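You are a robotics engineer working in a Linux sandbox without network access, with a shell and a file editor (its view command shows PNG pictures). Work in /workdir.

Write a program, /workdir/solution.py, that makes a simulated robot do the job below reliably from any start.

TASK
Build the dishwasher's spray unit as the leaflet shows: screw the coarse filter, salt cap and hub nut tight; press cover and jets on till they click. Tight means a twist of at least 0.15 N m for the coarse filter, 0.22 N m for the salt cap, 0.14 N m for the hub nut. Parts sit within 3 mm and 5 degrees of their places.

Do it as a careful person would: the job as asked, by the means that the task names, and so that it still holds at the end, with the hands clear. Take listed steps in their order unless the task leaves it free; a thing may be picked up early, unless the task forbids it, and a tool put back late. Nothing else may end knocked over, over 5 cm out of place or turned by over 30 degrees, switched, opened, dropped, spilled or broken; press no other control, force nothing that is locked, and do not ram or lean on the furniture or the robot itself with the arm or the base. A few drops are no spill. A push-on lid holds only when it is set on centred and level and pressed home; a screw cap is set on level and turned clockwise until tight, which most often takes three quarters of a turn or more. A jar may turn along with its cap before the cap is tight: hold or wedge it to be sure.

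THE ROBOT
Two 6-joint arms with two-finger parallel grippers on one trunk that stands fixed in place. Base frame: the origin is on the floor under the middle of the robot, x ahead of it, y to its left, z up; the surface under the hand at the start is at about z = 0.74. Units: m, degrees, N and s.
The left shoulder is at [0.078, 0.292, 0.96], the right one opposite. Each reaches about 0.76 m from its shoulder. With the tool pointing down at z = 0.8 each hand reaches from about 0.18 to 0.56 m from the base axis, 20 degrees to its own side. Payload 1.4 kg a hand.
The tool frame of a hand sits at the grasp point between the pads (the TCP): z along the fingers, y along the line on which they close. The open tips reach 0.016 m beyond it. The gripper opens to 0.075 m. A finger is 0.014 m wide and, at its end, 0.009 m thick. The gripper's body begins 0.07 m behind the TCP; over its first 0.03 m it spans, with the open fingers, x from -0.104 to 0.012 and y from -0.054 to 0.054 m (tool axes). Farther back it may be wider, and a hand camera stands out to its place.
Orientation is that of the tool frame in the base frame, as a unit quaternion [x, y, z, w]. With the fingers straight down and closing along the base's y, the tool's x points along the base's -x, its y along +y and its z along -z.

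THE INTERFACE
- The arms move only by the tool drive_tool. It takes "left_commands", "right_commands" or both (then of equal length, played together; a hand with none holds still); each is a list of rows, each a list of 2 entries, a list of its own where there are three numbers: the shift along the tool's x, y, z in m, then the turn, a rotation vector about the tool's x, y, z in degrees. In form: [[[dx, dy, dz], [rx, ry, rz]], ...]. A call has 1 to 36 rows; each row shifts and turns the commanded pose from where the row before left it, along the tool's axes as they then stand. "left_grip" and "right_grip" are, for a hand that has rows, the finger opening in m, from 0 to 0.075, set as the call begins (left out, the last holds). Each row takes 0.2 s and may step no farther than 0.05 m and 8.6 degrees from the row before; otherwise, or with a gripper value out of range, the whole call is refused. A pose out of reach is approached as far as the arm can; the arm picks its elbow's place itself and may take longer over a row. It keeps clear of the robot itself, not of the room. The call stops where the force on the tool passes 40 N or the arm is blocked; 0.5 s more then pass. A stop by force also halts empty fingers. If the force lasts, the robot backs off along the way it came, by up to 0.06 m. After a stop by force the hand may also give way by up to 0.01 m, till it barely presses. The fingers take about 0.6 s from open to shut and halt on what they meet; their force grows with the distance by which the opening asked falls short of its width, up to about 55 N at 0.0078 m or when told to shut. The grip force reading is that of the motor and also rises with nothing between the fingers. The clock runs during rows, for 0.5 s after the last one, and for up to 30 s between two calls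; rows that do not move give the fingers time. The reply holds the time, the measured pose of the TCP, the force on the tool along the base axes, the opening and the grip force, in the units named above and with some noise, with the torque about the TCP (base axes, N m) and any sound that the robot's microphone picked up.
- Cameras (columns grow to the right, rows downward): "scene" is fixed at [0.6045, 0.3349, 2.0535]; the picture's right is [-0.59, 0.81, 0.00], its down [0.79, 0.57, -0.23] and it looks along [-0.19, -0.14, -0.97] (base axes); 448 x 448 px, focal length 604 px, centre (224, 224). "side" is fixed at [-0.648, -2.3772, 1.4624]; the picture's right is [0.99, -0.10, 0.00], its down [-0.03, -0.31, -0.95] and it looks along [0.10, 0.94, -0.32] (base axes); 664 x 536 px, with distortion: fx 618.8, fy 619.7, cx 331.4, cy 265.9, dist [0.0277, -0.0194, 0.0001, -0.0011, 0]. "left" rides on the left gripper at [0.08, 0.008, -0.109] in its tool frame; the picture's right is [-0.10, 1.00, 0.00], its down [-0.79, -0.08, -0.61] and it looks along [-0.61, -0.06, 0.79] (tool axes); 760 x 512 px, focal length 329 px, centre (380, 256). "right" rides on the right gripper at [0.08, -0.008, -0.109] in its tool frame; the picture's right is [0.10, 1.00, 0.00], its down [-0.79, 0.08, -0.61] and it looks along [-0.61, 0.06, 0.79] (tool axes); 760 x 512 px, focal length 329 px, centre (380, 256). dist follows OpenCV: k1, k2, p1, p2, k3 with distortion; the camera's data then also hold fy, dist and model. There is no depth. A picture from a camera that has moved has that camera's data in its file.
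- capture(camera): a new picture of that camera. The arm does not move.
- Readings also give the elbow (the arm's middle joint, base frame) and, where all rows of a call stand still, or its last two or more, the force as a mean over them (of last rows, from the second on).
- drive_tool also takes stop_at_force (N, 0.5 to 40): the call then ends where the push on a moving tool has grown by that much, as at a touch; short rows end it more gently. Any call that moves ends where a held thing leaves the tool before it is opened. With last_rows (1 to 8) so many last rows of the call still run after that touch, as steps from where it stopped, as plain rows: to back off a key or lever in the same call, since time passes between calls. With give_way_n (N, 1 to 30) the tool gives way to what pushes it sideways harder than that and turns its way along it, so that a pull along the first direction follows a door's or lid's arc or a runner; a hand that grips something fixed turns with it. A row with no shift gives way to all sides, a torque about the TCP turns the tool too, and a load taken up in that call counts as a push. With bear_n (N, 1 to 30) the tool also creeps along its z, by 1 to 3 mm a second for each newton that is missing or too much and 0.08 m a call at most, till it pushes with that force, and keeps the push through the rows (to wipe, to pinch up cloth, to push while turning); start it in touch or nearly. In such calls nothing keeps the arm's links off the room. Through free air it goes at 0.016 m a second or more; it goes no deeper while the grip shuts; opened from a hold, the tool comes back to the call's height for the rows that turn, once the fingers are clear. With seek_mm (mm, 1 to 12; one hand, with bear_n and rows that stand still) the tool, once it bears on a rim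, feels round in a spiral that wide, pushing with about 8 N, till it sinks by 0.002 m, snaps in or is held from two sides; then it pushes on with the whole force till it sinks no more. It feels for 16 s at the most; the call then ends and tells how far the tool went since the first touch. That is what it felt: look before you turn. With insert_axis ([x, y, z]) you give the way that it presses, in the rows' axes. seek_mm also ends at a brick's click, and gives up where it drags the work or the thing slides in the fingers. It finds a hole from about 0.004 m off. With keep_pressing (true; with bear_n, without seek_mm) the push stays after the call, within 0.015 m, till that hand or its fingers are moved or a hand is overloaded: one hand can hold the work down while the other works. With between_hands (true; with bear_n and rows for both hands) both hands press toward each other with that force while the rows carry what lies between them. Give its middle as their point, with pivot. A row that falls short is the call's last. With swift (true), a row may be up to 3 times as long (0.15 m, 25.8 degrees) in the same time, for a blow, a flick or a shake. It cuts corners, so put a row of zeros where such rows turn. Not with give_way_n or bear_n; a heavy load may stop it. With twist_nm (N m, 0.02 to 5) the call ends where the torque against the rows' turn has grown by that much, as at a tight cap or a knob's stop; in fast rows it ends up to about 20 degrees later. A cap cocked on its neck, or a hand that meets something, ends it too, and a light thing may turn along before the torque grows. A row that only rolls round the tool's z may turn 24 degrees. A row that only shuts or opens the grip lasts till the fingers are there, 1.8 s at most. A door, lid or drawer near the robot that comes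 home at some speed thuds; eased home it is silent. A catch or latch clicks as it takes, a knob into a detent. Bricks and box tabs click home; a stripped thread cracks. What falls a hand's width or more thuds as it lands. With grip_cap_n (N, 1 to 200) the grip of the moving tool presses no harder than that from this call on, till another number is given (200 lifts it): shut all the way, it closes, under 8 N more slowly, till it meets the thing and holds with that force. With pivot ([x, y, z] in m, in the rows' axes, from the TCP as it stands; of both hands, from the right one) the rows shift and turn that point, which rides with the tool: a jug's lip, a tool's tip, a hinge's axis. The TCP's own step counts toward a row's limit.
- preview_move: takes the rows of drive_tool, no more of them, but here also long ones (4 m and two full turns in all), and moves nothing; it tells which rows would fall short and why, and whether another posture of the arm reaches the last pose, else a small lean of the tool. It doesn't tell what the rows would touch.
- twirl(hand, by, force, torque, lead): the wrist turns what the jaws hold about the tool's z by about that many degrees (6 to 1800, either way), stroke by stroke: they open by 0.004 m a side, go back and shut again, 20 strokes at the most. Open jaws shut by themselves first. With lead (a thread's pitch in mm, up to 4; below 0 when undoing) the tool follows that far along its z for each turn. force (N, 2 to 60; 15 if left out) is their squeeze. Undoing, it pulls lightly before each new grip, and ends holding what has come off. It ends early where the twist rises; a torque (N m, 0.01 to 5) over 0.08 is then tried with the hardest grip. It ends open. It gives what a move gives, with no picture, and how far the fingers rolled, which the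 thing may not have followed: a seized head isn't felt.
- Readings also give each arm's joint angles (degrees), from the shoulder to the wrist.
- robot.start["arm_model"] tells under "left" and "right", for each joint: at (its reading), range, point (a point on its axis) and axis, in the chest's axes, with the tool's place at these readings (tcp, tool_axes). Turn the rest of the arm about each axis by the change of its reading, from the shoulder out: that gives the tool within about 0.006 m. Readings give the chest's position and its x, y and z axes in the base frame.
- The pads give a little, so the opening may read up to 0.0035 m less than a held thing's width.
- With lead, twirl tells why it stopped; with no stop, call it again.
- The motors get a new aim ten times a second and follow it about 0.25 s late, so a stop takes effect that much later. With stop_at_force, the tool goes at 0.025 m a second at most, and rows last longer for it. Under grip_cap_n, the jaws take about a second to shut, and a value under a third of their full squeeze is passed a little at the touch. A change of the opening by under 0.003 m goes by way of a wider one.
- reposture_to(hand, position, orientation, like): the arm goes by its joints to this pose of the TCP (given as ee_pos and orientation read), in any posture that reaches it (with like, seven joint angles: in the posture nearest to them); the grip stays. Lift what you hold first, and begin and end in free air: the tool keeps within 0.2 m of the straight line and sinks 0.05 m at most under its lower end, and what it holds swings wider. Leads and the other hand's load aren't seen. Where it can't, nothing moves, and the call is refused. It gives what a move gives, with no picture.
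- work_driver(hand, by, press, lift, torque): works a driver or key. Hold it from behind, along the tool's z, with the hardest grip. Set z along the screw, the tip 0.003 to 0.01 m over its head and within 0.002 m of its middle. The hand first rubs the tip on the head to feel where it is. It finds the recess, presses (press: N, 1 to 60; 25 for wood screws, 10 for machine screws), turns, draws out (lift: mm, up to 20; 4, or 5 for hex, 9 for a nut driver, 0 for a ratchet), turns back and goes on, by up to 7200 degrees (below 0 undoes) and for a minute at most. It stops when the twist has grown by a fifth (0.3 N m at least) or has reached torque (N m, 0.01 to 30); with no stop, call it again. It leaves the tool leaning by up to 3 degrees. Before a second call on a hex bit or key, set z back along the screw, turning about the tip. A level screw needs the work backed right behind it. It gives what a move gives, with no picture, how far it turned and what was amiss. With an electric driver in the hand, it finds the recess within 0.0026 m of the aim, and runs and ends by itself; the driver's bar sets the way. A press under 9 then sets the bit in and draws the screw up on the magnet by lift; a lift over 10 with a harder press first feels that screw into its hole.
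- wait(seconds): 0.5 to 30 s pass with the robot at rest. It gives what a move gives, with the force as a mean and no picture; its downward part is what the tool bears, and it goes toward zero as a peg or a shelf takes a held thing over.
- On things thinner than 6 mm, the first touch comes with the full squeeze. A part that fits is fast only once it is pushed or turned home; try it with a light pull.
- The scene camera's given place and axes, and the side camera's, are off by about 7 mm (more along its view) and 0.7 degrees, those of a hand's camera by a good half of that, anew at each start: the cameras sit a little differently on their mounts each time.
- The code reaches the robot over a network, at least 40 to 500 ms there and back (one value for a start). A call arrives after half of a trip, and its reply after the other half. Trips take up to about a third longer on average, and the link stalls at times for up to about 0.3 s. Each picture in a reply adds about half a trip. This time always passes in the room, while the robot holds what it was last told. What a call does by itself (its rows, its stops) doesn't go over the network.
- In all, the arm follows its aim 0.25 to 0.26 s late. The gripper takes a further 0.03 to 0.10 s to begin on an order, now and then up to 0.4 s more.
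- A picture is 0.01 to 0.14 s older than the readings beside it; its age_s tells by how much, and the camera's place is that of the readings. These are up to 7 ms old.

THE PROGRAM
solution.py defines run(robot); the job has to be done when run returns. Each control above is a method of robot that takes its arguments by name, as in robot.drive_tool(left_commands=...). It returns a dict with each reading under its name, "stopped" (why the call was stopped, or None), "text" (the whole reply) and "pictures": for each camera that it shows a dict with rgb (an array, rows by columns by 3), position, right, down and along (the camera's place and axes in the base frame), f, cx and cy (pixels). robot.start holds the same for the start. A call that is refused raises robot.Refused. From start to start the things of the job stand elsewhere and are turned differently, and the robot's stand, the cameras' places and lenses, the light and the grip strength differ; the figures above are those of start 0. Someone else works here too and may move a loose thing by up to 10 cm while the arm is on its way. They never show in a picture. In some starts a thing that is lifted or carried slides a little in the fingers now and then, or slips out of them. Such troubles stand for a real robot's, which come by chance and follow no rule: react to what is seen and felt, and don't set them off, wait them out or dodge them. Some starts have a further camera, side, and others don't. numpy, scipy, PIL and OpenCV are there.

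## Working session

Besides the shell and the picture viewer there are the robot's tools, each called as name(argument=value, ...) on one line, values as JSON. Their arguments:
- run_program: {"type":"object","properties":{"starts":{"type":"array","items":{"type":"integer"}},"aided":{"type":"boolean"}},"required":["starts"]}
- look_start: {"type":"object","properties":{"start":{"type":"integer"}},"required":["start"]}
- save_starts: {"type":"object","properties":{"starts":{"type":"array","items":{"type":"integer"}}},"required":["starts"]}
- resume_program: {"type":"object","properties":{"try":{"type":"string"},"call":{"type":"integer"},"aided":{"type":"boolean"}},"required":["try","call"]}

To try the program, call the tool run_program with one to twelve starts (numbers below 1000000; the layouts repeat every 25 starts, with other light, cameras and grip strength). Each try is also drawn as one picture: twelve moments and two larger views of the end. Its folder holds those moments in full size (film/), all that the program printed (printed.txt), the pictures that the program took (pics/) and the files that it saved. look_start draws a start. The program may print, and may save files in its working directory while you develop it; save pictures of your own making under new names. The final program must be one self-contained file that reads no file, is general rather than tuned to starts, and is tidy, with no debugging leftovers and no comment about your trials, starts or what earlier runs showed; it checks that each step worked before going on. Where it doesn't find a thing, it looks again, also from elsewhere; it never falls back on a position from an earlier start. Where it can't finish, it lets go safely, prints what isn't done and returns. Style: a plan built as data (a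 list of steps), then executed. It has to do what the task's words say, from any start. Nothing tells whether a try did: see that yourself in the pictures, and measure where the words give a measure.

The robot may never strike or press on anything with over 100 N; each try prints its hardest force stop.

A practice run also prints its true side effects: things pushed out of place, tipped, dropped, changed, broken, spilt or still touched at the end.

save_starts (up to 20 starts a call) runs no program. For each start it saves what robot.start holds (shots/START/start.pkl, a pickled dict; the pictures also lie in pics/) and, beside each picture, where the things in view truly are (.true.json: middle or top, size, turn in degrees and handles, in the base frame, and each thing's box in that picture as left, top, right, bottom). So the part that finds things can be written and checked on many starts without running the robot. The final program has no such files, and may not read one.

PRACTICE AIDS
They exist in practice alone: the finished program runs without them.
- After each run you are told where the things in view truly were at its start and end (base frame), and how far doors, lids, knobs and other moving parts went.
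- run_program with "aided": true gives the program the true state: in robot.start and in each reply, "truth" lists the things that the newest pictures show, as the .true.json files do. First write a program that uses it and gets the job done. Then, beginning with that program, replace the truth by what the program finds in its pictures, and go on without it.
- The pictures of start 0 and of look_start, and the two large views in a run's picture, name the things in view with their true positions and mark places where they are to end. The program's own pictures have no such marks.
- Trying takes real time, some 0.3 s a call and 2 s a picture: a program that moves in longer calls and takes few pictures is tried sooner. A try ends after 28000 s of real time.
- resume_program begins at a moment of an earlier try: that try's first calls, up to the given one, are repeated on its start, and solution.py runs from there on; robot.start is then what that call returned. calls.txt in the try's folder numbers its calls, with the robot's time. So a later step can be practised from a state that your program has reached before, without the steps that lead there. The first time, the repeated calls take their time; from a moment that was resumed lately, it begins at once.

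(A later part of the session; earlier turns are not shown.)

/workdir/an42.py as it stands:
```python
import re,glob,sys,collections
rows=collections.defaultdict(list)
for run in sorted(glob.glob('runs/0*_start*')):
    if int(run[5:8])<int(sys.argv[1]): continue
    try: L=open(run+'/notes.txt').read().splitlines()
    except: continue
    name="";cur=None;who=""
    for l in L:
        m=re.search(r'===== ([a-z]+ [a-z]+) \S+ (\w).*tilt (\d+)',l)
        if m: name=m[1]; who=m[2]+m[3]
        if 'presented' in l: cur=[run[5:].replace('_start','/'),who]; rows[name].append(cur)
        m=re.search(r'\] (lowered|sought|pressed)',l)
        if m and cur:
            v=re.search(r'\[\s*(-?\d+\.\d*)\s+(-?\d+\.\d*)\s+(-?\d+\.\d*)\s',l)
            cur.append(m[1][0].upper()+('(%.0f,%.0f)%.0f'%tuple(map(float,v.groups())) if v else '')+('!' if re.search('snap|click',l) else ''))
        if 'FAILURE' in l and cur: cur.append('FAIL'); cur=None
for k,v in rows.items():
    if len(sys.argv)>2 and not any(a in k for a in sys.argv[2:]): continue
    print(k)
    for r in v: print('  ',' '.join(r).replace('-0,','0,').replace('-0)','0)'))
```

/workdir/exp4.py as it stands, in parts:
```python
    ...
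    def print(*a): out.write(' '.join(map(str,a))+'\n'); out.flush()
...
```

```bash
cd /workdir; python3 an42.py 24 jet; grep -n "jet\|align\|FAIL" runs/033_start4/notes.txt | sed 's/Grip(.*roll=\([-0-9]*\))/r\1/' | cut -c1-140 | tail -22; cat exp13.py; cat an37.py
```

```text
orange jet
   032/10 l0 L(0,0)-1 P P P P FAIL
   032/10 r0 L(-1,-1)1 P P P P FAIL
   032/21 l0 L(-1,0)2 P P P P FAIL
   032/21 r0 L(-1,2)11 S(2,2)10 L(-4,-5)11 S(-20,-7)-6 L(-20,-6)-6 P P P P FAIL
   032/21 r0 L(0,1)2 P FAIL
   032/9 l0 L(1,1)-4 P P P P FAIL
   032/9 l0 L(-2,1)2 P!
   032/9 l0 L(0,1)1 P P P
   033/22 r10 L(-2,-1)3 L(-5,0)3 S(-6,1)-3! L(-7,1)-4
   033/22 r0 L(1,1)-4 P P P P FAIL
   033/22 r0 L(-1,0)-2 P P P P FAIL
   033/22 r0 L(0,1)-1 P P P P FAIL
   033/22 r0 L(0,0)-5 P!
   033/4 r0 L(-1,0)-0 P P P P FAIL
   033/4 r0 L(0,0)-6 P P P P FAIL
   033/4 r0 L(-2,0)-1 P!
   033/4 l10 L(0,0)3 P P P P FAIL
   033/4 l0 L(0,0)-2 P!
white jet
   032/9 l0 L(0,-1)-2 P!
   032/9 r0 L(1,2)1 P P P P
   033/22 r0 L(-1,0)4 L(-2,-1)4 S(-1,-1)-2! L(-2,-1)0
   033/22 r0 L(0,-1)2 P P P P FAIL
   033/22 r0 L(1,0)-2 P!
   033/4 r0 L(-2,0)2 P P
   033/4 l0 L(-2,2)4 L(-3,0)-2! FAIL
327:[714 1603s] FAILURE press orange jet it does not click
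331:[725 1626s] ===== orange jet 3.2 right r0 tilt 0 0 [  67.3 -360.1    0.     0.     0.    -0. ] [   0. -130.  120.]
333:[728 1629s] located orange jet [-1.3  0.5 -0.   0.  -0.   0. ]
346:[756 1680s] FAILURE press orange jet it does not click
350:[767 1702s] ===== orange jet 3.2 right r0 tilt 0 0 [  69.1 -360.2    0.     0.     0.     0.2] [   2. -130.  120.]
352:[770 1706s] located orange jet [-0.3 -1.  -0.   0.  -0.   0. ]
368:[798 1752s] ===== orange jet 5.3 left r0 tilt 10 0 [-82.9 221.4   0.    0.    0.   66. ] [ 25. 128. 120.]
370:[803 1765s] located orange jet [-2.6  3.7 -0.   0.  -0.   0. ]
383:[820 1807s] FAILURE press orange jet it does not click
387:[831 1829s] ===== orange jet 3.2 left r0 tilt 0 0 [-30.9 259.    0.    0.    0.    0.1] [ 25. 128. 120.]
389:[834 1833s] located orange jet [ 5.2  0.4 -0.   0.  -0.   0. ]
402:[859 1875s] ===== white jet 13.9 right r0 tilt 21 0 [ -95.1 -151.1    0.     0.     0.   -66. ] [  69. -340.    0.]
404:[864 1889s] located white jet [ 0.1 -4.   0.   0.  -0.   0. ]
411:[880 1921s] ===== white jet 3.3 right r0 tilt 0 0 [  68.5 -341.3    0.     0.     0.     0. ] [-16. -70. 120.]
413:[883 1927s] located white jet [ 1.2 -0.6  0.  -0.  -0.   0. ]
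427:[916 1980s] ===== white jet 11.8 right r0 tilt 21 0 [ -99.2 -232.5    0.     0.    -0.   -60. ] [129.   0.   0.]
429:[920 1994s] located white jet [ 0.7 -0.5  0.   0.  -0.   0. ]
436:[943 2032s] ===== white jet 3.5 left r0 tilt 0 0 [128.4  -1.    0.    0.    0.   24. ] [ 19.  69. 120.]
438:[947 2043s] located white jet [ 2.4 -0.5 -0.  -0.  -0.   0. ]
453:[977 2094s] align -12.868336076294952
466:[1015 2152s] FAILURE align spray arm it does not lie along the tub
479:[1033 2186s] align 0.22053459124617802

def dither(arm, goal, amps=(1.5, 1.3, 1.15, 1.0, 0.85, 0.7, 0.55), n=2):
    target = arm.aim(goal); commands = [arm.joints + PLAY * arm.leaning]
    signs = np.array([1, 1, 1, 1, 1, 1])
    for k, a in enumerate(amps): commands += [target + (-1) ** k * a * PLAY * signs] * n
    commands += [target]
    arm.leaning = np.zeros(6)
    poses = arm.chain.forward(np.array(commands)); rows = []
    for A, B in zip(poses, poses[1:]):
        step = difference(B, A); back = A[:3, :3].T
        rows.append([(back @ step[:3]).tolist(), np.degrees(back @ step[3:]).tolist()])
    arm.call(rows)

def jet_probe(w):
    w.survey(w.scene.parts, w.calibrate())
    for s in PLAN[:8]:
        if s.part: w.placed[s] = object()
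    for step in PLAN[8:12]: w.do(step)
    spray = w.scene.named('spray arm')[0]
    step = PLAN[12]
    part = min(w.scene.named(step.part), key=lambda p: ease_of(w.arms, p, w.scene.things(p)))
    carry = w.fetch(part, lambda: w.mounts(step, part)); arm = carry.arm
    offs = [(0, 0), (0, 0), (1, 0), (-1, 0), (0, 1), (0, -1), (2, 0), (-2, 0), (0, 2), (0, -2), (0, 0), (3, 0), (-3, 0)]
    for rnd in range(2):
      for k, off in enumerate(offs):
        st = step if rnd == 0 else PLAN[14]
        base = w.base(st)[1]
        seats = shifted(w.seats(st), .003 * Z)
        costs = place_costs(arm, seats, arm.grip, arm.hold, .017, w.scene.things())
        rel = np.array([angle_about(Z, base[:3, 0], s[:3, 0]) for s in seats])
        want = 90 if rnd == 0 else 45
        costs += np.abs(wrap(np.abs(wrap(rel, 180)) - want)) / 5
        target = seats[costs.argmin()]
        seat = inverse(base) @ shifted(target, -0.003 * Z)
        for _ in range(2):
            over = shifted(w.base(st)[1] @ seat, 0.017 * Z)
            w.travel(arm, over @ arm.hold)
            picture = w.check_hold(arm)
            base = w.refit(picture, st, w.scene.things() + [(arm.part.kind.shape, arm.held)])
            if base is not None and np.linalg.norm((base @ seat - arm.held)[:2, 3]) < 0.004: break
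        if base is None: note('nobase'); continue
        seat = base @ seat
        def rel_(): return np.round(np.r_[(arm.held - seat)[:3, 3] @ np.c_[unit(arm.tool[:3, 0] * (1, 1, 0)), arm.tool[:3, 1], Z] * 1000], 1)
        shift = (off[0] * unit(arm.tool[:3, 0] * (1, 1, 0)) + off[1] * arm.tool[:3, 1]) / 1000
        goal = shifted(seat, 0.009 * Z + shift) @ arm.hold
        log = []
        arm.go(goal, 0.005); log.append(rel_())
        for _ in range(3):
            dither(arm, goal); log.append(rel_())
            if arm.miss(goal) < 0.0003: break
        note('TRIAL', rnd, off, 'rel %.0f' % rel[costs.argmin()], *log)
        arm.sounds.clear(); log = []
        cmd = arm.tool; q0 = arm.joints; lead = arm.leaning.copy(); total = 0
        for d in (2, 2, 2, 2, 3, 4, 5, 6, 6, 6):
            if not total: arm.go(shifted(arm.tool, -d / 1000 * Z), 0.002)
            else: arm.call([[(arm.tool[:3, :3].T @ (-d / 2000 * Z)).tolist(), [0, 0, 0]]] * 2)
            total += d
            log.append('%d:%s f%.0f%s' % (total, rel_(), arm.force[2], arm.sounds or ''))
            if total == 15 or clicked(arm.sounds) or total == 38:
                shot = w.look(arm); pic = w.picture(arm, shot)
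                sp = pic.fit(spray.kind.shape, base, spread(1, (1, 2, 3)), [(arm.part.kind.shape, arm.held)] + w.scene.things(spray)[:1], reach=12)
                jt = pic.fit(arm.part.kind.shape, arm.held, reframed(spread((2, .6, .8), (.5, 1, 0)), arm.tool[:3, :3]), reach=6)
                peg = apply(sp.pose, (*st.xy, st.seat))
                log.append('<arm %.2f %s jet-peg %s>' % (sp.share, mm(sp.pose, base)[3:], np.round((jt.pose[:3, 3] - peg) @ np.c_[unit(arm.tool[:3, 0] * (1, 1, 0)), arm.tool[:3, 1], Z] * 1000, 1)))
                snap('touch', pic, [(arm.part.kind.shape, jt.pose), (spray.kind.shape, sp.pose)], 2, (280, 130, 480, 280))
            if clicked(arm.sounds): break
        note('  DOWN', *log)
        snapped = clicked(arm.sounds); log = []
        for d in (total - 8, 8, 8, 8, 8, 8, 8):
            arm.call([[(arm.tool[:3, :3].T @ (d / 3000 * Z)).tolist(), [0, 0, 0]]] * 3)
            log.append('%s f%.0f%s' % (rel_(), arm.force[2], arm.sounds or ''))
            if rel_()[2] > 11: break
        arm.leaning = np.sign(arm.aim(shifted(arm.tool, .01 * Z)) - arm.aim(arm.tool))
        note('  UP', 'SNAP' if snapped else 'miss', arm.width, *log)
        if not arm.gripping or rel_()[2] < 8: note('lost'); return

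PROBES = [[0.2675,0.452,1.0149],[0.279,0.4362,1.0156],[0.2659,0.0654,1.0161],[0.3049,0.1357,1.0162]]
_full = run
def run(robot):
    x = robot.start["left_ee_pos"]
    if any(np.allclose(x, y, atol=0.003) for y in PROBES):
        try: jet_probe(Job(Counting(robot, robot.start)))
        except Failure as f: print('probe failed', f)
    else: _full(robot)
import re,sys
for run in sys.argv[1:]:
    print(run); base=''
    for l in open(f'runs/{run}/notes.txt'):
        num=lambda s:[float(x) for x in re.findall(r'-?\d+\.?\d*',s)]
        if ' base ' in l: base=l.split('base')[1].strip()
        if 'in hand' in l: hand=num(l.split('[')[2])
        if 'TRIAL' in l: head=re.search(r'TRIAL (\d) (\(.*?\)) rel (\S+)',l).groups(); b=num(base); call=l.split()[0][1:]
        if 'DOWN' in l:
            st=[(int(a),num(v),int(f)) for a,v,f in re.findall(r'(\d+):\[(.*?)\] f(-?\d+)',l)]
            arms=[(float(s),num(a),num(j)) for s,a,j in re.findall(r'<arm (\S+) \[(.*?)\] jet-peg \[(.*?)\]>',l)]
        if '  UP' in l:
            import numpy as np
            xy=np.mean([s[1][:2] for s in st[1:5]],0)
            print('%4s %s %-7s rel%5s xy %5.1f %5.1f %s | end z %5.1f f%2d | base sh%.2f n%3d d %s | hand %s | '%(call,head[0],head[1],head[2],*xy,'SNAP' if 'SNAP' in l else 'miss',st[-1][1][2],st[-1][2],b[0],b[1],b[2:],hand[:3]),' '.join('%.2f %s %s'%a for a in arms[:1]))
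```

```bash
cd /workdir; python3 an37.py 033_start2 033_start21 033_start9 2>&1 | cut -c1-200
```

```text
033_start2
 250 0 (0, 0)  rel   90 xy  -0.3  -0.8 SNAP | end z  -7.5 f 7 | base sh0.94 n105 d [-0.4, -0.1, -0.1, -0.0, 0.1, 0.0] | hand [-0.6, 0.1, 0.4] |  0.78 [1.6, 1.9, -0.7] [-1.2, -0.1, 2.2]
 275 0 (0, 0)  rel   90 xy  -0.2   0.2 miss | end z  -5.3 f14 | base sh0.92 n106 d [-0.1, 0.1, 0.2, -0.0, 0.2, -0.5] | hand [-0.3, -0.1, 0.3] |  0.78 [1.3, 1.8, 0.8] [1.8, 0.8, 2.6]
 300 0 (1, 0)  rel   90 xy  -0.7   0.3 miss | end z -28.6 f 1 | base sh0.91 n107 d [-0.7, -0.2, 0.3, -0.0, 0.2, -0.4] | hand [-0.3, -0.1, 0.4] |  0.27 [0.3, -0.8, 1.2] [1.3, -0.0, -6.0]
 328 0 (-1, 0) rel   90 xy  -1.6   0.4 miss | end z  -6.8 f14 | base sh0.91 n 95 d [-0.0, 0.3, 0.6, -0.2, 0.2, 0.1] | hand [0.1, 0.0, 0.1] |  0.80 [1.9, 0.9, 2.8] [4.3, 0.2, 2.2]
 356 0 (0, 1)  rel   90 xy  -0.7   0.8 SNAP | end z  -9.5 f 9 | base sh0.89 n 94 d [-0.0, 0.9, 0.4, 0.1, 0.1, 0.2] | hand [0.0, 0.0, -0.0] |  0.79 [1.8, 1.4, -0.0] [-1.8, -0.3, 1.2]
 381 0 (0, -1) rel   90 xy  -0.6  -1.1 SNAP | end z  -9.2 f 8 | base sh0.92 n104 d [-0.5, -0.6, 0.6, 0.0, 0.2, -0.5] | hand [-0.0, -0.1, 0.0] |  0.73 [1.5, 1.5, -0.6] [-1.9, -0.1, 1.3]
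 408 0 (2, 0)  rel   90 xy   1.6  -0.4 SNAP | end z  -9.8 f 8 | base sh0.88 n 96 d [-0.2, -0.0, 0.4, 0.1, 0.1, 0.0] | hand [0.1, 0.1, -0.0] |  0.87 [1.8, 1.0, -1.5] [-1.8, -0.3, 1.3]
 433 0 (-2, 0) rel   90 xy  -1.8  -0.8 miss | end z  -6.4 f15 | base sh0.93 n110 d [-0.3, -0.1, 0.5, 0.0, 0.2, -1.5] | hand [-0.2, -0.1, 0.1] |  0.75 [1.6, 1.1, 1.7] [2.2, -0.3, 1.7]
 457 0 (0, 2)  rel   90 xy  -1.2   1.1 miss | end z -27.6 f 1 | base sh0.92 n 97 d [-0.9, -0.2, 0.6, 0.0, 0.1, 1.3] | hand [0.1, 0.1, -0.0] |  0.30 [0.4, -0.7, -0.6] [-3.2, 1.1, -4.2]
 486 0 (0, -2) rel   90 xy   0.2  -2.2 SNAP | end z  -9.4 f 8 | base sh0.93 n104 d [-0.5, -0.0, 0.2, 0.0, 0.2, 0.1] | hand [0.1, 0.1, -0.0] |  0.73 [2.0, 0.7, -1.1] [-2.1, -0.2, 1.0]
 514 0 (0, 0)  rel   90 xy   0.9  -0.2 SNAP | end z -10.9 f10 | base sh0.87 n 91 d [-0.7, -0.3, 0.5, 0.0, 0.2, -0.3] | hand [0.1, -0.0, -0.1] |  0.77 [2.1, 0.5, -1.1] [-2.0, -0.2, 0.9]
 538 0 (3, 0)  rel   90 xy   3.0   0.2 miss | end z  -6.9 f16 | base sh0.92 n102 d [-0.5, 0.4, 0.2, 0.1, 0.1, -1.1] | hand [0.0, 0.0, -0.0] |  0.77 [2.0, 0.4, -0.3] [2.4, 0.5, 1.7]
 566 0 (-3, 0) rel   90 xy  -2.5   0.2 miss | end z -20.1 f 5 | base sh0.91 n100 d [-0.8, -0.1, 0.3, 0.1, 0.2, -0.1] | hand [0.1, 0.0, -0.1] |  0.28 [-0.1, -0.4, -0.2] [-3.5, 0.3, -5.8]
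 594 1 (0, 0)  rel   48 xy  -1.2   0.6 miss | end z  -8.2 f15 | base sh0.89 n 83 d [-0.7, 1.0, -0.0, -0.0, 0.1, 0.3] | hand [0.2, 0.0, 0.0] |  0.76 [1.4, 0.1, -0.0] [-1.1, 0.1, -2.4]
 619 1 (0, 0)  rel   48 xy   0.4  -0.4 miss | end z  -8.4 f15 | base sh0.91 n 95 d [-0.2, 0.7, 0.2, -0.1, 0.2, -1.2] | hand [-0.1, -0.1, 0.1] |  0.59 [1.5, -0.2, -0.9] [-1.9, -0.3, -3.3]
 643 1 (1, 0)  rel   48 xy  -0.1   0.3 miss | end z  -8.5 f17 | base sh0.93 n 95 d [-0.5, -0.1, 0.3, 0.0, 0.1, -2.0] | hand [-0.0, 0.0, -0.1] |  0.78 [1.6, -0.5, -0.2] [-1.2, 0.2, -2.5]
 668 1 (-1, 0) rel   48 xy  -1.5  -0.0 miss | end z  -8.7 f15 | base sh0.92 n 94 d [-0.5, 0.6, 0.4, -0.0, 0.1, -1.3] | hand [-0.1, 0.0, 0.0] |  0.76 [1.6, -0.5, 0.1] [-1.6, 0.1, -2.5]
 692 1 (0, 1)  rel   48 xy  -1.4   1.2 miss | end z  -8.5 f15 | base sh0.90 n 89 d [-0.7, 0.7, 0.3, -0.0, 0.1, -0.0] | hand [0.0, 0.0, 0.0] |  0.63 [0.6, 0.8, 1.0] [-2.3, -0.2, -2.5]
 717 1 (0, -1) rel   48 xy  -0.3  -1.5 miss | end z  -8.6 f16 | base sh0.92 n 95 d [-0.6, 0.4, 0.2, -0.0, 0.1, -0.6] | hand [-0.1, -0.1, -0.0] |  0.38 [-0.4, 1.4, -0.2] [1.2, -4.8, -7.0]
 745 1 (2, 0)  rel   48 xy   1.4   0.6 miss | end z  -8.9 f16 | base sh0.91 n 92 d [-0.5, -0.3, 0.1, 0.0, 0.1, -0.3] | hand [0.1, 0.0, 0.0] |  0.70 [1.9, -1.1, -0.1] [1.5, 0.2, 3.2]
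 769 1 (-2, 0) rel   48 xy  -2.5  -0.2 miss | end z  -8.7 f15 | base sh0.97 n101 d [-0.0, 1.1, -0.0, -0.0, 0.2, -1.0] | hand [-0.2, 0.1, 0.0] |  0.76 [1.4, -0.6, 0.2] [-1.9, 0.0, -2.5]
 792 1 (0, 2)  rel   48 xy  -0.8   2.2 miss | end z  -8.6 f17 | base sh0.94 n 90 d [-0.4, 0.1, 0.1, -0.0, 0.1, -0.0] | hand [0.1, 0.1, -0.1] |  0.46 [0.7, 0.8, 0.3] [-1.3, -1.0, -2.8]
 816 1 (0, -2) rel   48 xy  -0.6  -2.7 miss | end z  -9.0 f15 | base sh0.94 n 87 d [-1.2, -0.3, 0.1, 0.0, 0.1, 0.1] | hand [0.0, 0.0, 0.0] |  0.73 [2.0, -1.1, -0.0] [-0.5, -3.4, 3.2]
 842 1 (0, 0)  rel   48 xy  -0.6   0.5 miss | end z  -8.5 f14 | base sh0.96 n 99 d [0.0, 1.3, -0.1, 0.0, 0.2, -1.7] | hand [-0.2, -0.2, 0.1] |  0.64 [1.3, -0.1, -0.1] [-2.5, -0.3, -0.2]
 866 1 (3, 0)  rel   48 xy   2.9   0.0 miss | end z  -3.9 f19 | base sh0.96 n100 d [-1.0, -0.0, 0.1, -0.0, 0.2, -0.8] | hand [0.1, 0.1, -0.1] |  0.80 [1.9, -1.1, -0.2] [3.0, -0.1, 3.1]
 891 1 (-3, 0) rel   48 xy  -2.7   0.0 miss | end z  -8.6 f15 | base sh0.98 n101 d [-0.9, 0.2, -0.3, -0.0, 0.2, -0.4] | hand [-0.1, -0.0, 0.0] |  0.76 [1.3, -0.6, 0.4] [-2.1, -0.3, -2.7]
033_start21
 264 0 (0, 0)  rel  -90 xy  -1.5  -0.1 miss | end z  -5.7 f16 | base sh0.93 n132 d [-0.8, 0.3, 0.1, 0.0, 0.3, 0.3] | hand [-1.1, 0.0, 0.3] |  0.81 [-1.5, 1.9, -2.6] [4.0, -0.6, 2.8]
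 291 0 (0, 0)  rel  -90 xy  -0.8   0.3 SNAP | end z  -9.8 f10 | base sh0.91 n124 d [-1.4, -0.7, 0.2, 0.0, 0.3, -0.3] | hand [-0.3, -0.1, 0.2] |  0.87 [-1.5, 2.3, 0.8] [-1.7, -0.3, 0.1]
 319 0 (1, 0)  rel  -90 xy   0.5   0.1 miss | end z  -6.4 f16 | base sh0.93 n129 d [-0.5, 1.1, 0.5, -0.0, 0.3, 0.3] | hand [-0.2, 0.1, 0.4] |  0.36 [-0.4, -2.4, 0.5] [-4.1, 0.9, 0.4]
 347 0 (-1, 0) rel  -90 xy  -1.4   0.1 miss | end z -11.7 f11 | base sh0.91 n128 d [-0.4, 0.0, 0.5, 0.0, 0.3, 0.2] | hand [-0.2, -0.1, 0.3] |  0.54 [-1.3, 2.3, -2.6] [6.1, -0.7, -0.4]
 375 0 (0, 1)  rel  -90 xy  -1.5   1.6 SNAP | end z -10.7 f 7 | base sh0.93 n129 d [-1.2, -0.5, 0.3, 0.0, 0.3, -0.0] | hand [-0.1, 0.1, 0.3] |  0.80 [-1.4, 2.3, 0.7] [-2.3, -0.4, -0.3]
 399 0 (0, -1) rel  -90 xy  -0.8  -1.4 miss | end z  -8.1 f12 | base sh0.95 n138 d [-0.4, 1.3, 0.1, 0.0, 0.3, 1.1] | hand [-0.2, -0.0, 0.2] |  0.86 [-1.0, 2.0, -2.5] [4.5, -0.5, -1.8]
 427 0 (2, 0)  rel  -90 xy   0.7  -0.2 SNAP | end z -12.6 f10 | base sh0.91 n127 d [-1.5, -0.5, 0.5, 0.1, 0.3, 0.0] | hand [-0.0, 0.0, 0.1] |  0.79 [-1.4, 1.7, 0.2] [0.2, -1.3, -0.8]
 455 0 (-2, 0) rel  -90 xy  -3.2  -0.8 miss | end z -13.0 f11 | base sh0.93 n129 d [-0.3, 0.5, 0.7, -0.1, 0.3, 0.1] | hand [-0.0, 0.1, 0.2] |  0.33 [-0.8, -0.2, -1.6] [-0.8, -1.0, -4.0]
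 482 0 (0, 2)  rel  -90 xy  -0.7   1.2 SNAP | end z -12.8 f10 | base sh0.90 n127 d [-1.4, -0.6, 0.7, 0.1, 0.3, 0.1] | hand [0.1, 0.1, -0.1] |  0.81 [-1.2, 2.1, 0.9] [-2.5, -0.3, -0.9]
 511 0 (0, -2) rel  -90 xy  -1.4  -1.7 miss | end z  -8.2 f12 | base sh0.92 n125 d [-0.2, 0.9, 0.5, 0.1, 0.3, 0.2] | hand [-0.0, 0.0, 0.2] |  0.34 [-1.0, -1.0, -0.1] [-2.0, -2.5, 1.3]
 538 0 (0, 0)  rel  -90 xy  -0.1   0.1 SNAP | end z -13.1 f10 | base sh0.92 n127 d [-0.3, 0.7, 0.5, 0.1, 0.3, 0.1] | hand [0.0, 0.1, 0.1] |  0.80 [-1.2, 2.3, 1.0] [-2.9, -0.4, -2.2]
 565 0 (3, 0)  rel  -90 xy   1.4  -0.2 miss | end z  -9.2 f12 | base sh0.94 n137 d [-0.8, 0.5, 0.5, 0.1, 0.3, 1.0] | hand [0.0, 0.0, -0.0] |  0.82 [-1.5, 1.8, 0.3] [0.9, -0.7, -1.4]
 590 0 (-3, 0) rel  -90 xy  -4.3  -0.3 SNAP | end z -13.0 f10 | base sh0.92 n134 d [-1.2, -0.7, 0.8, 0.0, 0.3, 0.3] | hand [-0.0, -0.1, -0.0] |  0.90 [-1.2, 2.4, -0.5] [-2.9, -0.4, -1.3]
 616 1 (0, 0)  rel -132 xy   0.2   0.2 miss | end z  -9.5 f14 | base sh0.94 n112 d [-0.9, 0.1, 0.6, -0.0, 0.2, 0.3] | hand [-0.0, -0.1, -0.2] |  0.89 [-1.3, 2.5, 0.8] [-1.5, -0.1, -1.7]
 640 1 (0, 0)  rel -132 xy  -1.6   0.9 miss | end z  -9.6 f13 | base sh0.94 n107 d [-1.1, 0.8, 0.9, -0.0, 0.2, 2.0] | hand [0.1, 0.0, -0.2] |  0.88 [-1.1, 2.6, -0.3] [-1.4, 0.4, -1.1]
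 664 1 (1, 0)  rel -132 xy  -1.2   0.1 miss | end z  -9.6 f16 | base sh0.93 n106 d [-1.0, 0.4, 0.8, -0.1, 0.1, 1.0] | hand [0.1, 0.0, -0.2] |  0.89 [-0.9, 2.3, 0.1] [-1.7, -0.0, -2.5]
 688 1 (-1, 0) rel -132 xy  -2.3   0.5 miss | end z  -9.6 f14 | base sh0.93 n108 d [-0.9, 0.9, 0.9, -0.1, 0.2, 1.4] | hand [0.2, -0.0, -0.0] |  0.90 [-0.2, 2.4, -0.4] [-1.9, -0.0, -2.7]
 713 1 (0, 1)  rel -132 xy  -1.9   1.1 miss | end z  -9.4 f14 | base sh0.94 n107 d [-0.3, 1.3, 0.9, -0.1, 0.2, 0.7] | hand [-0.0, -0.0, -0.1] |  0.86 [-1.2, 2.3, -0.7] [-0.9, 0.7, -0.3]
 737 1 (0, -1) rel -132 xy  -1.4  -0.1 miss | end z  -9.2 f14 | base sh0.93 n100 d [-1.1, 0.5, 1.0, -0.0, 0.1, -0.7] | hand [0.1, 0.1, -0.4] |  0.89 [-0.9, 2.2, 0.8] [-1.5, -0.3, -3.8]
 765 1 (2, 0)  rel -132 xy   1.5   0.5 miss | end z  -4.5 f18 | base sh0.95 n107 d [-0.2, 1.3, 0.8, -0.2, 0.2, 0.2] | hand [0.1, 0.1, -0.3] |  0.90 [-1.3, 2.2, 0.2] [2.5, 0.8, 0.7]
 789 1 (-2, 0) rel -132 xy  -3.3   0.5 miss | end z  -8.5 f14 | base sh0.93 n100 d [-1.3, -0.6, 0.8, -0.1, 0.1, -1.1] | hand [-0.0, 0.2, -0.2] |  0.93 [-0.2, 2.3, -0.1] [-1.9, -0.2, -2.0]
 814 1 (0, 2)  rel -132 xy  -1.1   2.2 miss | end z  -8.6 f14 | base sh0.93 n108 d [-0.4, 0.5, 1.0, -0.1, 0.2, 1.5] | hand [0.1, 0.0, -0.2] |  0.92 [-1.4, 2.0, -0.6] [-0.6, 0.8, 0.1]
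 838 1 (0, -2) rel -132 xy  -1.1  -1.8 miss | end z  -8.1 f14 | base sh0.96 n107 d [-0.8, 0.2, 0.8, -0.0, 0.1, -0.4] | hand [0.1, 0.0, -0.2] |  0.95 [-0.5, 2.1, 0.4] [-1.6, 0.0, -2.0]
 862 1 (0, 0)  rel -132 xy  -0.8  -0.4 miss | end z  -8.1 f15 | base sh0.93 n107 d [-0.4, 0.7, 0.8, -0.1, 0.2, 2.1] | hand [0.1, -0.0, -0.1] |  0.89 [-1.3, 2.0, 0.2] [-1.2, -0.4, -2.9]
 886 1 (3, 0)  rel -132 xy   3.4   0.5 miss | end z  -4.3 f17 | base sh0.95 n112 d [-0.7, 0.4, 1.0, -0.1, 0.2, 1.2] | hand [0.1, -0.0, -0.1] |  0.91 [-1.8, 1.7, -0.2] [4.4, 0.1, 1.0]
 912 1 (-3, 0) rel -132 xy  -3.7   0.1 miss | end z  -7.6 f14 | base sh0.94 n110 d [-1.1, -0.8, 0.7, -0.1, 0.2, -1.8] | hand [0.1, 0.2, -0.1] |  0.93 [-1.9, 1.9, 0.1] [-3.3, -1.4, 2.4]
033_start9
 301 0 (0, 0)  rel   84 xy   0.4   0.6 miss | end z  -3.9 f10 | base sh0.95 n107 d [-0.8, -0.8, 0.1, 0.0, 0.1, 0.3] | hand [-2.4, -0.1, 0.6] |  0.26 [0.4, -1.0, -0.5] [-2.2, 1.3, 1.3]
 329 0 (0, 0)  rel   78 xy  -0.1   0.9 miss | end z  -4.6 f 9 | base sh0.93 n100 d [-0.1, -0.2, 0.3, -0.0, 0.1, 0.1] | hand [-0.2, 0.1, 0.4] |  0.79 [1.5, 0.9, 3.2] [6.1, -0.1, 2.0]
 359 0 (1, 0)  rel   90 xy   0.4   0.5 miss | end z  -7.4 f 7 | base sh0.95 n138 d [-0.5, 0.1, 1.0, 0.1, 0.2, -0.1] | hand [-0.2, 0.0, 0.3] |  0.86 [1.5, 1.1, -1.4] [-2.2, 0.2, 1.3]
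 384 0 (-1, 0) rel   72 xy  -1.9   1.2 miss | end z  -7.3 f 6 | base sh0.92 n 96 d [0.5, -1.6, 0.4, -0.0, 0.1, -1.0] | hand [0.1, -0.2, 0.1] |  0.72 [1.4, 1.5, -0.1] [-2.4, 0.5, 0.0]
 408 0 (0, 1)  rel   72 xy  -0.2   1.7 miss | end z  -5.4 f10 | base sh0.93 n105 d [-0.7, -0.2, 0.4, -0.1, 0.1, 0.7] | hand [-0.2, 0.1, 0.1] |  0.76 [2.0, 1.2, -0.3] [0.3, 2.6, 2.3]
 433 0 (0, -1) rel -114 xy   0.1  -2.2 miss | end z  -5.0 f 8 | base sh0.94 n143 d [0.0, 0.2, 0.9, 0.1, -0.2, -0.1] | hand [0.0, -0.0, 0.1] |  0.82 [1.5, -1.0, 0.1] [-0.9, -3.6, 1.8]
 469 0 (2, 0)  rel   72 xy   1.0  -0.7 miss | end z  -8.1 f 7 | base sh0.95 n104 d [0.9, -1.6, 0.1, -0.2, 0.1, 0.1] | hand [0.1, -0.1, 0.0] |  0.74 [0.8, 1.8, -0.5] [-0.5, -0.2, -0.2]
 495 0 (-2, 0) rel -120 xy   0.2  -0.9 SNAP | end z -10.7 f 8 | base sh0.94 n167 d [0.7, -0.9, 0.8, 0.1, -0.2, -0.2] | hand [-0.1, 0.1, 0.1] |  0.83 [1.8, -1.0, 0.8] [-2.4, -0.1, 1.1]
 520 0 (0, 2)  rel -120 xy  -0.3   1.3 miss | end z  -9.6 f 7 | base sh0.94 n160 d [0.4, -1.2, 1.0, 0.1, -0.2, -0.2] | hand [0.1, 0.1, -0.1] |  0.81 [1.8, -1.0, 0.9] [-2.4, -0.0, 0.9]
 548 0 (0, -2) rel -120 xy   0.1  -3.4 miss | end z  -5.8 f 8 | base sh0.95 n166 d [-0.2, -0.9, 1.0, 0.1, -0.2, 0.5] | hand [-0.1, 0.0, 0.0] |  0.81 [2.0, -0.9, 0.0] [-0.8, -4.5, 1.2]
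 578 0 (0, 0)  rel -120 xy   0.0   0.1 miss | end z  -6.1 f 9 | base sh0.93 n163 d [1.8, -1.5, 0.9, 0.3, -0.2, -0.0] | hand [0.1, 0.1, -0.1] |  0.85 [2.0, -0.7, 0.6] [0.3, -1.3, 1.0]
 608 0 (3, 0)  rel -120 xy   2.6  -0.8 miss | end z  -5.6 f 7 | base sh0.95 n165 d [1.5, -1.6, 1.1, 0.2, -0.2, -0.3] | hand [0.0, 0.0, -0.0] |  0.84 [1.7, -0.5, 0.3] [2.3, -1.1, 0.9]
 636 0 (-3, 0) rel -120 xy  -1.4  -1.1 miss | end z  -6.4 f 8 | base sh0.95 n159 d [0.8, -0.9, 1.1, 0.2, -0.2, 1.2] | hand [0.0, -0.1, -0.0] |  0.19 [0.8, 1.7, 0.5] [-3.2, -3.8, 2.4]
 668 1 (0, 0)  rel -120 xy  -1.9   1.5 miss | end z  -7.4 f 8 | base sh0.90 n161 d [2.0, -1.8, 0.7, 0.3, -0.2, -0.2] | hand [0.3, -0.1, -0.2] |  0.64 [0.9, 0.6, 1.0] [-1.8, 0.9, -3.9]
 699 1 (0, 0)  rel    0 xy  -0.5   0.1 miss | end z  -4.3 f 9 | base sh0.72 n 58 d [0.8, 0.6, 2.2, -0.5, -0.1, 1.2] | hand [-0.0, 0.3, -0.0] |  0.67 [1.4, 1.3, 0.3] [-0.5, 1.4, 0.6]
 731 1 (1, 0)  rel    0 xy   2.1   7.6 miss | end z  -1.8 f 7 | base sh0.88 n 73 d [0.8, -0.4, 1.6, -0.0, 0.0, 4.6] | hand [-0.0, -0.0, 0.0] |  0.81 [0.5, -0.2, 0.0] [1.9, 6.8, 2.6]
```

```bash
cd /workdir; grep -h "FAILURE\|STOP" runs/*/notes.txt | sed 's/^\[[^]]*\] //; s/row [0-9]*/row/; s/[0-9]\+/N/g' | cut -c1-130 | sort | uniq -c | sort -rn | head -60; grep -l "slipped\|leaves\|left the" runs/*/notes.txt; grep -c "=====" runs/*/notes.txt | awk -F: '{s+=$2} END {print s " picks"}'
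```

```text
     23 FAILURE it is not where it was
     12 FAILURE no hand can take it
      9 FAILURE press orange jet it does not click
      8 FAILURE press pump cover the fingers met something beside it
      7 FAILURE it is nowhere to be seen
      6 FAILURE screw salt cap no hand can bring it to its place
      6 FAILURE press pump cover it is not where it was
      6 FAILURE press orange jet it is nowhere to be seen
      6 FAILURE lay spray arm no free way for the left hand
      6 FAILURE lay salt seal it does not sit home
      5 FAILURE it does not click
      4 STOP stopped in row (left hand): the arm was blocked (hand on something outside); the commanded pose is now the measured one
      4 FAILURE screw coarse filter it is not where it was
      4 FAILURE press orange jet no hand can bring it to its place
      3 STOP stopped in row (right hand): it sank and bears again, or is held from two sides; the commanded pose is now the measured one
      3 STOP stopped in row (left hand): the held thing left the tool; the commanded pose is now the measured one
      3 FAILURE lay drain valve it does not go into its fit
      3 FAILURE it does not get tight
      2 STOP stopped in row (right hand): the force on the tool passed its limit at N N (the readings are from after the stop); the comman
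      2 STOP stopped in row (left hand): the force on the tool passed its limit at N N (the readings are from after the stop); the command
      2 STOP stopped in row (left hand): it sank and bears again, or is held from two sides; the commanded pose is now the measured one
      2 FAILURE press pump cover the fingers did not close on it
      2 FAILURE press orange jet it has not stayed in its place
      2 FAILURE lay salt seal it does not go into its fit
      2 FAILURE lay mesh plate it is not where it was
      2 FAILURE lay drain valve it is not where it was
      1 FAILURE the right hand was stopped on its way: stopped in row (right hand): the held thing left the tool; the commanded pose is no
      1 FAILURE the left hand was stopped on its way: stopped in row (left hand): the force on the tool passed its limit at N N (the readi
      1 FAILURE the fingers did not close on it
      1 FAILURE screw hub nut the fingers did not close on it
      1 FAILURE screw hub nut it is not where it was
      1 FAILURE screw coarse filter the fingers did not close on it
      1 FAILURE press white jet it does not click
      1 FAILURE press pump cover it does not click
      1 FAILURE press orange jet its place is not to be seen
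      1 FAILURE make room on the bench the cup is held up
      1 FAILURE lay spray arm the left hand was stopped on its way: stopped in row (left hand): the held thing left the tool; the commande
      1 FAILURE lay mesh plate no free way for the left hand
      1 FAILURE lay drain valve the fingers did not close on it
      1 FAILURE it slipped from the fingers
      1 FAILURE align spray arm it does not lie along the tub
runs/025_start2/notes.txt
runs/028_start13/notes.txt
runs/028_start15/notes.txt
runs/029_start18/notes.txt
runs/033_start9/notes.txt
314 picks
```

```bash
cd /workdir; for r in 025_start2 028_start13 028_start15 029_start18 033_start9; do echo "== $r"; grep -B7 -A4 "slipped\|left the tool" runs/$r/notes.txt | grep -v "survey\|look" | sed 's/Grip(.*roll=\([-0-9]*\))/r\1/' | cut -c1-190; done; echo; grep -H "in hand" runs/0[23]*/notes.txt | python3 -c "
import sys,re
for l in sys.stdin:
    v=[list(map(float,x.split())) for x in re.findall(r'\[([-\d\. ]+)\]',l.split('in hand')[1])]
    if v and (abs(v[-1][0])>4 or abs(v[-1][2])>2.5 or max(map(abs,v[-1][3:]))>4): print(l.strip()[5:150].replace('/notes.txt',''))"
```

```text
== 025_start2
[154 299s] checkpoint 4
[154 299s] ===== coarse filter False 5.2 right [ 223.5 -318.     0.     0.    -0.  -177.5] [ -40. -200.    0.   -0.   -0. -100.]
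[159 313s] located coarse filter [-1.   0.3  0.   0.  -0.   0.1]
[165 321s] down None [-0.4 -0.4 -0.  -0.4  0.  -0.2]
[166 323s] shut 0.0111 30.9
[167 326s] lifted 0.0111 [0. 0. 0.] []
[168 329s] FAILURE the right hand was stopped on its way: stopped in row 12 (right hand): the held thing left the tool; the commanded pose is now the measured one
== 028_start13
[188 445s] regripped 0.0316 [ 0.3  0.5  2.2  0.5 -0.1 -0.3]
[189 455s] turned 1349 False False [ 0.1 -1.8  0.7] [-0.1, -1.0, 3.9] [0.07, 0.01, 0.07] []
[194 465s] regripped 0.0318 [-0.1  0.3  1.4 -0.1 -0.1 -0.3]
[195 476s] turned 1498 False False [-0.1 -1.9  0.4] [1.3, -2.0, 5.0] [-0.02, 0.25, 0.07] []
[200 487s] regripped 0.032 [-0.7 -0.1  0.3  0.1  0.1 -0.4]
[201 496s] turned 1648 False False [ 0.  -1.6 -1. ] [-0.2, 0.1, 2.1] [-0.03, -0.01, -0.04] []
[201 496s] FAILURE it does not get tight
[202 500s] STOP stopped in row 12 (left hand): the held thing left the tool; the commanded pose is now the measured one
== 028_start15
[202 482s] regripped 0.0322 [-0.6 -0.1  1.6  0.2  0.3  1.9]
[203 493s] turned 1348 False False [-1.  -2.1  0.8] [2.5, -1.8, 3.6] [0.14, 0.31, 0.05] []
[208 504s] regripped 0.0318 [-0.2 -0.   1.9 -0.1  0.2  1.8]
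[209 514s] turned 1498 False False [-1.1 -1.6  1. ] [0.3, -1.4, 4.6] [-0.05, 0.03, 0.05] []
[215 526s] regripped 0.0316 [-0.2  0.1  1.5  0.2  0.3  1.8]
[216 536s] turned 1648 False False [-0.8 -1.4  0.9] [3.0, -2.9, 3.7] [0.03, 0.2, 0.1] []
[216 536s] FAILURE it does not get tight
[219 543s] STOP stopped in row 4 (left hand): the held thing left the tool; the commanded pose is now the measured one
== 029_start18
[186 449s] regripped 0.0317 [-0.6  0.3  1.7 -0.1  0.2  0.3]
[187 459s] turned 1753 False False [ 2.6 -1.5  0.5] [-0.2, -0.6, 2.8] [-0.19, -0.05, 0.01] []
[192 471s] regripped 0.0318 [ 0.2 -0.6  3.  -0.1  0.5  0. ]
[193 482s] turned 1948 False False [ 1.8 -1.   1.8] [3.5, 2.8, 2.1] [0.0, -0.01, 0.09] []
[199 494s] regripped 0.0322 [-0.9  0.3 -0.7 -0.   0.   0.4]
[200 497s] turned 1985 False True [ 0.7  0.8 -0.9] [0.8, 3.7, 1.9] [0.0, -0.05, -0.18] []
[201 507s] turned 2011 True False [ 2.7 -1.7 -2.3] [-2.0, -3.1, 0.4] [-0.02, 0.0, 0.41] []
[202 511s] FAILURE it slipped from the fingers
[203 513s] STOP stopped in row 6 (right hand): the force on the tool passed its limit at 40 N (the readings are from after the stop); the commanded pose is now the measured one
== 033_start9
[117 266s] aside ["stopped in row 5 (left hand): the force on the tool changed by as much as was asked; the commanded pose now lies on the row's line, as far along as th"] [-0.2 -0.1  2.5 -0
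[120 270s] ===== spray arm 23.7 left r0 tilt 34 0 [210.8 279.9   0.    0.    0.   36.2] [  0.   0. 107.]
[125 288s] located spray arm [-0.7 -1.8  0.7  0.   0.  -1. ]
[132 298s] down None [-0.2  0.1 -0.7 -0.1  0.  -0.2]
[133 299s] shut 0.0454 30.6 [ 0.9  0.7 -0.6 -0.3  0.1 -0.1]
[134 302s] lifted 0.0454 [0. 0. 0.] []
[135 304s] STOP stopped in row 10 (left hand): the held thing left the tool; the commanded pose is now the measured one
[135 304s] FAILURE lay spray arm the left hand was stopped on its way: stopped in row 10 (left hand): the held thing left the tool; the commanded pose is now the measured one
[138 308s] ===== spray arm 23.7 left r0 tilt 34 0 [209.8 269.7   1.8   0.   -0.   30. ] [  0.   0. 107.]

029_start15:[87 201s] in hand 0.84 112 [-2.5  0.2  3.2 -0.1 -0.3 -2.8]
032_start10:[179 402s] in hand 0.93 39 / 0.98 42 [-0.5 -0.   1.4 -0.  -0.8  0. ] [-1.6  0.1  3.  -0.  -1.3  0. ]
032_start10:[761 1644s] in hand 0.50 12 / 1.00 26 [-3.8 -0.2 -0.3 -0.   0.   0. ] [-7.6  0.2  5.1  0.5 -9.3 -0. ]
032_start16:[114 274s] in hand 1.00 48 / 1.00 48 [-2.1  0.1 -0.8  0.  -0.2 -0. ] [-0.9 -0.  -2.7  0.1  0.9  0. ]
032_start21:[85 189s] in hand 0.91 32 / 0.95 38 [-0.5 -0.1  0.4  0.  -0.  -0. ] [-1.  -0.1  0.3 -0.6 -5.4 -0. ]
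032_start3:[240 468s] in hand 0.56 71 / 0.59 74 [-3.1  0.8  0.4 -0.2 -0.7  0.5] [-4.5  1.2  1.5 -0.4 -1.5  1.4]
032_start3:[347 685s] in hand 0.98 85 / 1.00 87 [-0.1 -0.  -0.3 -0.3 -4.1 -0. ] [-0.7  0.   0.6 -0.6 -5.4  0. ]
032_start9:[465 936s] in hand 0.37 57 / 0.62 96 [-0.  -2.8 -0.2  0.8 -3.3 -0.2] [ -3.4  -0.7   7.7   2.9 -10.2   1.6]
032_start9:[742 1502s] in hand 0.81 21 / 0.96 25 [-0.3 -0.   0.5  0.  -0.7 -0. ] [-1.  -0.2  1.3 -1.1 -4.1  0. ]
032_start9:[904 1785s] in hand 1.00 24 / 1.00 25 [ 0.1 -0.   0.7  0.  -0.2  0. ] [-1.7 -0.   3.1  0.1 -1.2 -0. ]
033_start16:[97 240s] in hand 1.00 46 / 1.00 44 [-0.7  0.2 -0.8  0.  -0.1 -0. ] [ 0.6  0.1 -3.   0.2  1.   0. ]
033_start16:[252 585s] in hand 0.34 15 / 0.50 21 [3.3 0.1 0.5 0.  0.3 0. ] [-3.   2.  -5.   0.1 -3.6  0. ]
033_start16:[270 622s] in hand 1.00 39 / 1.00 39 [-1.1  0.1 -0.9 -0.1 -0.8 -0. ] [ 0.1 -0.1 -2.8 -0.1 -0.4 -0. ]
033_start16:[359 793s] in hand 0.22 21 / 0.83 81 [-1.4  0.1 -0.1  0.2  0.6 -0. ] [-1.  -6.7  0.1  9.1 -0.4  0. ]
033_start16:[503 1079s] in hand 0.45 39 / 0.98 84 [-0.1 -0.1  0.3 -0.  -0.5  0. ] [ -0.9   0.1  -1.1  -0.7 -20.5   0. ]
033_start2:[85 186s] in hand 0.65 88 / 0.89 125 [ 2.   0.1  1.1 -0.2  0.3  2.9] [ 0.4  0.2  3.2 -0.7 -0.   3.6]
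033_start21:[284 642s] in hand 1.00 24 / 1.00 25 [-0.9 -0.1  0.8 -0.  -0.6  0. ] [-2.6 -0.2  2.9  0.2 -3.5  0. ]
033_start22:[508 1014s] in hand 0.24 43 / 0.56 97 [ 3.6  0.1  0.9 -0.  -0.9 -0.4] [12.4  0.9 12.7 -1.4  3.6  1.1]
033_start22:[793 1608s] in hand 0.52 13 / 1.00 24 [-2.3  0.2 -0.3  0.   0.1  0. ] [ 0.3 -0.  -4.4  0.1  1.8  0. ]
033_start4:[582 1242s] in hand 0.86 31 / 0.94 34 [ 0.3 -0.2  1.1 -0.   0.2 -0. ] [-0.6 -0.1  2.6 -0.   0.1  0. ]
033_start5:[169 407s] in hand 0.71 30 / 0.88 36 [-0.6  0.7  0.8 -0.   0.3 -0. ] [-2.5  0.8  3.7 -0.1 -1.3  0. ]
033_start9:[297 696s] in hand 1.00 25 / 1.00 25 [-2.4 -0.1  0.6 -0.  -0.4 -0. ] [-4.1 -0.1  2.5 -0.2 -2.9  0. ]
033_start9:[322 733s] in hand 1.00 25 / 1.00 26 [-0.6  0.1  0.6  0.  -0.4 -0. ] [-2.1  0.1  2.6 -0.1 -1.7 -0. ]
```

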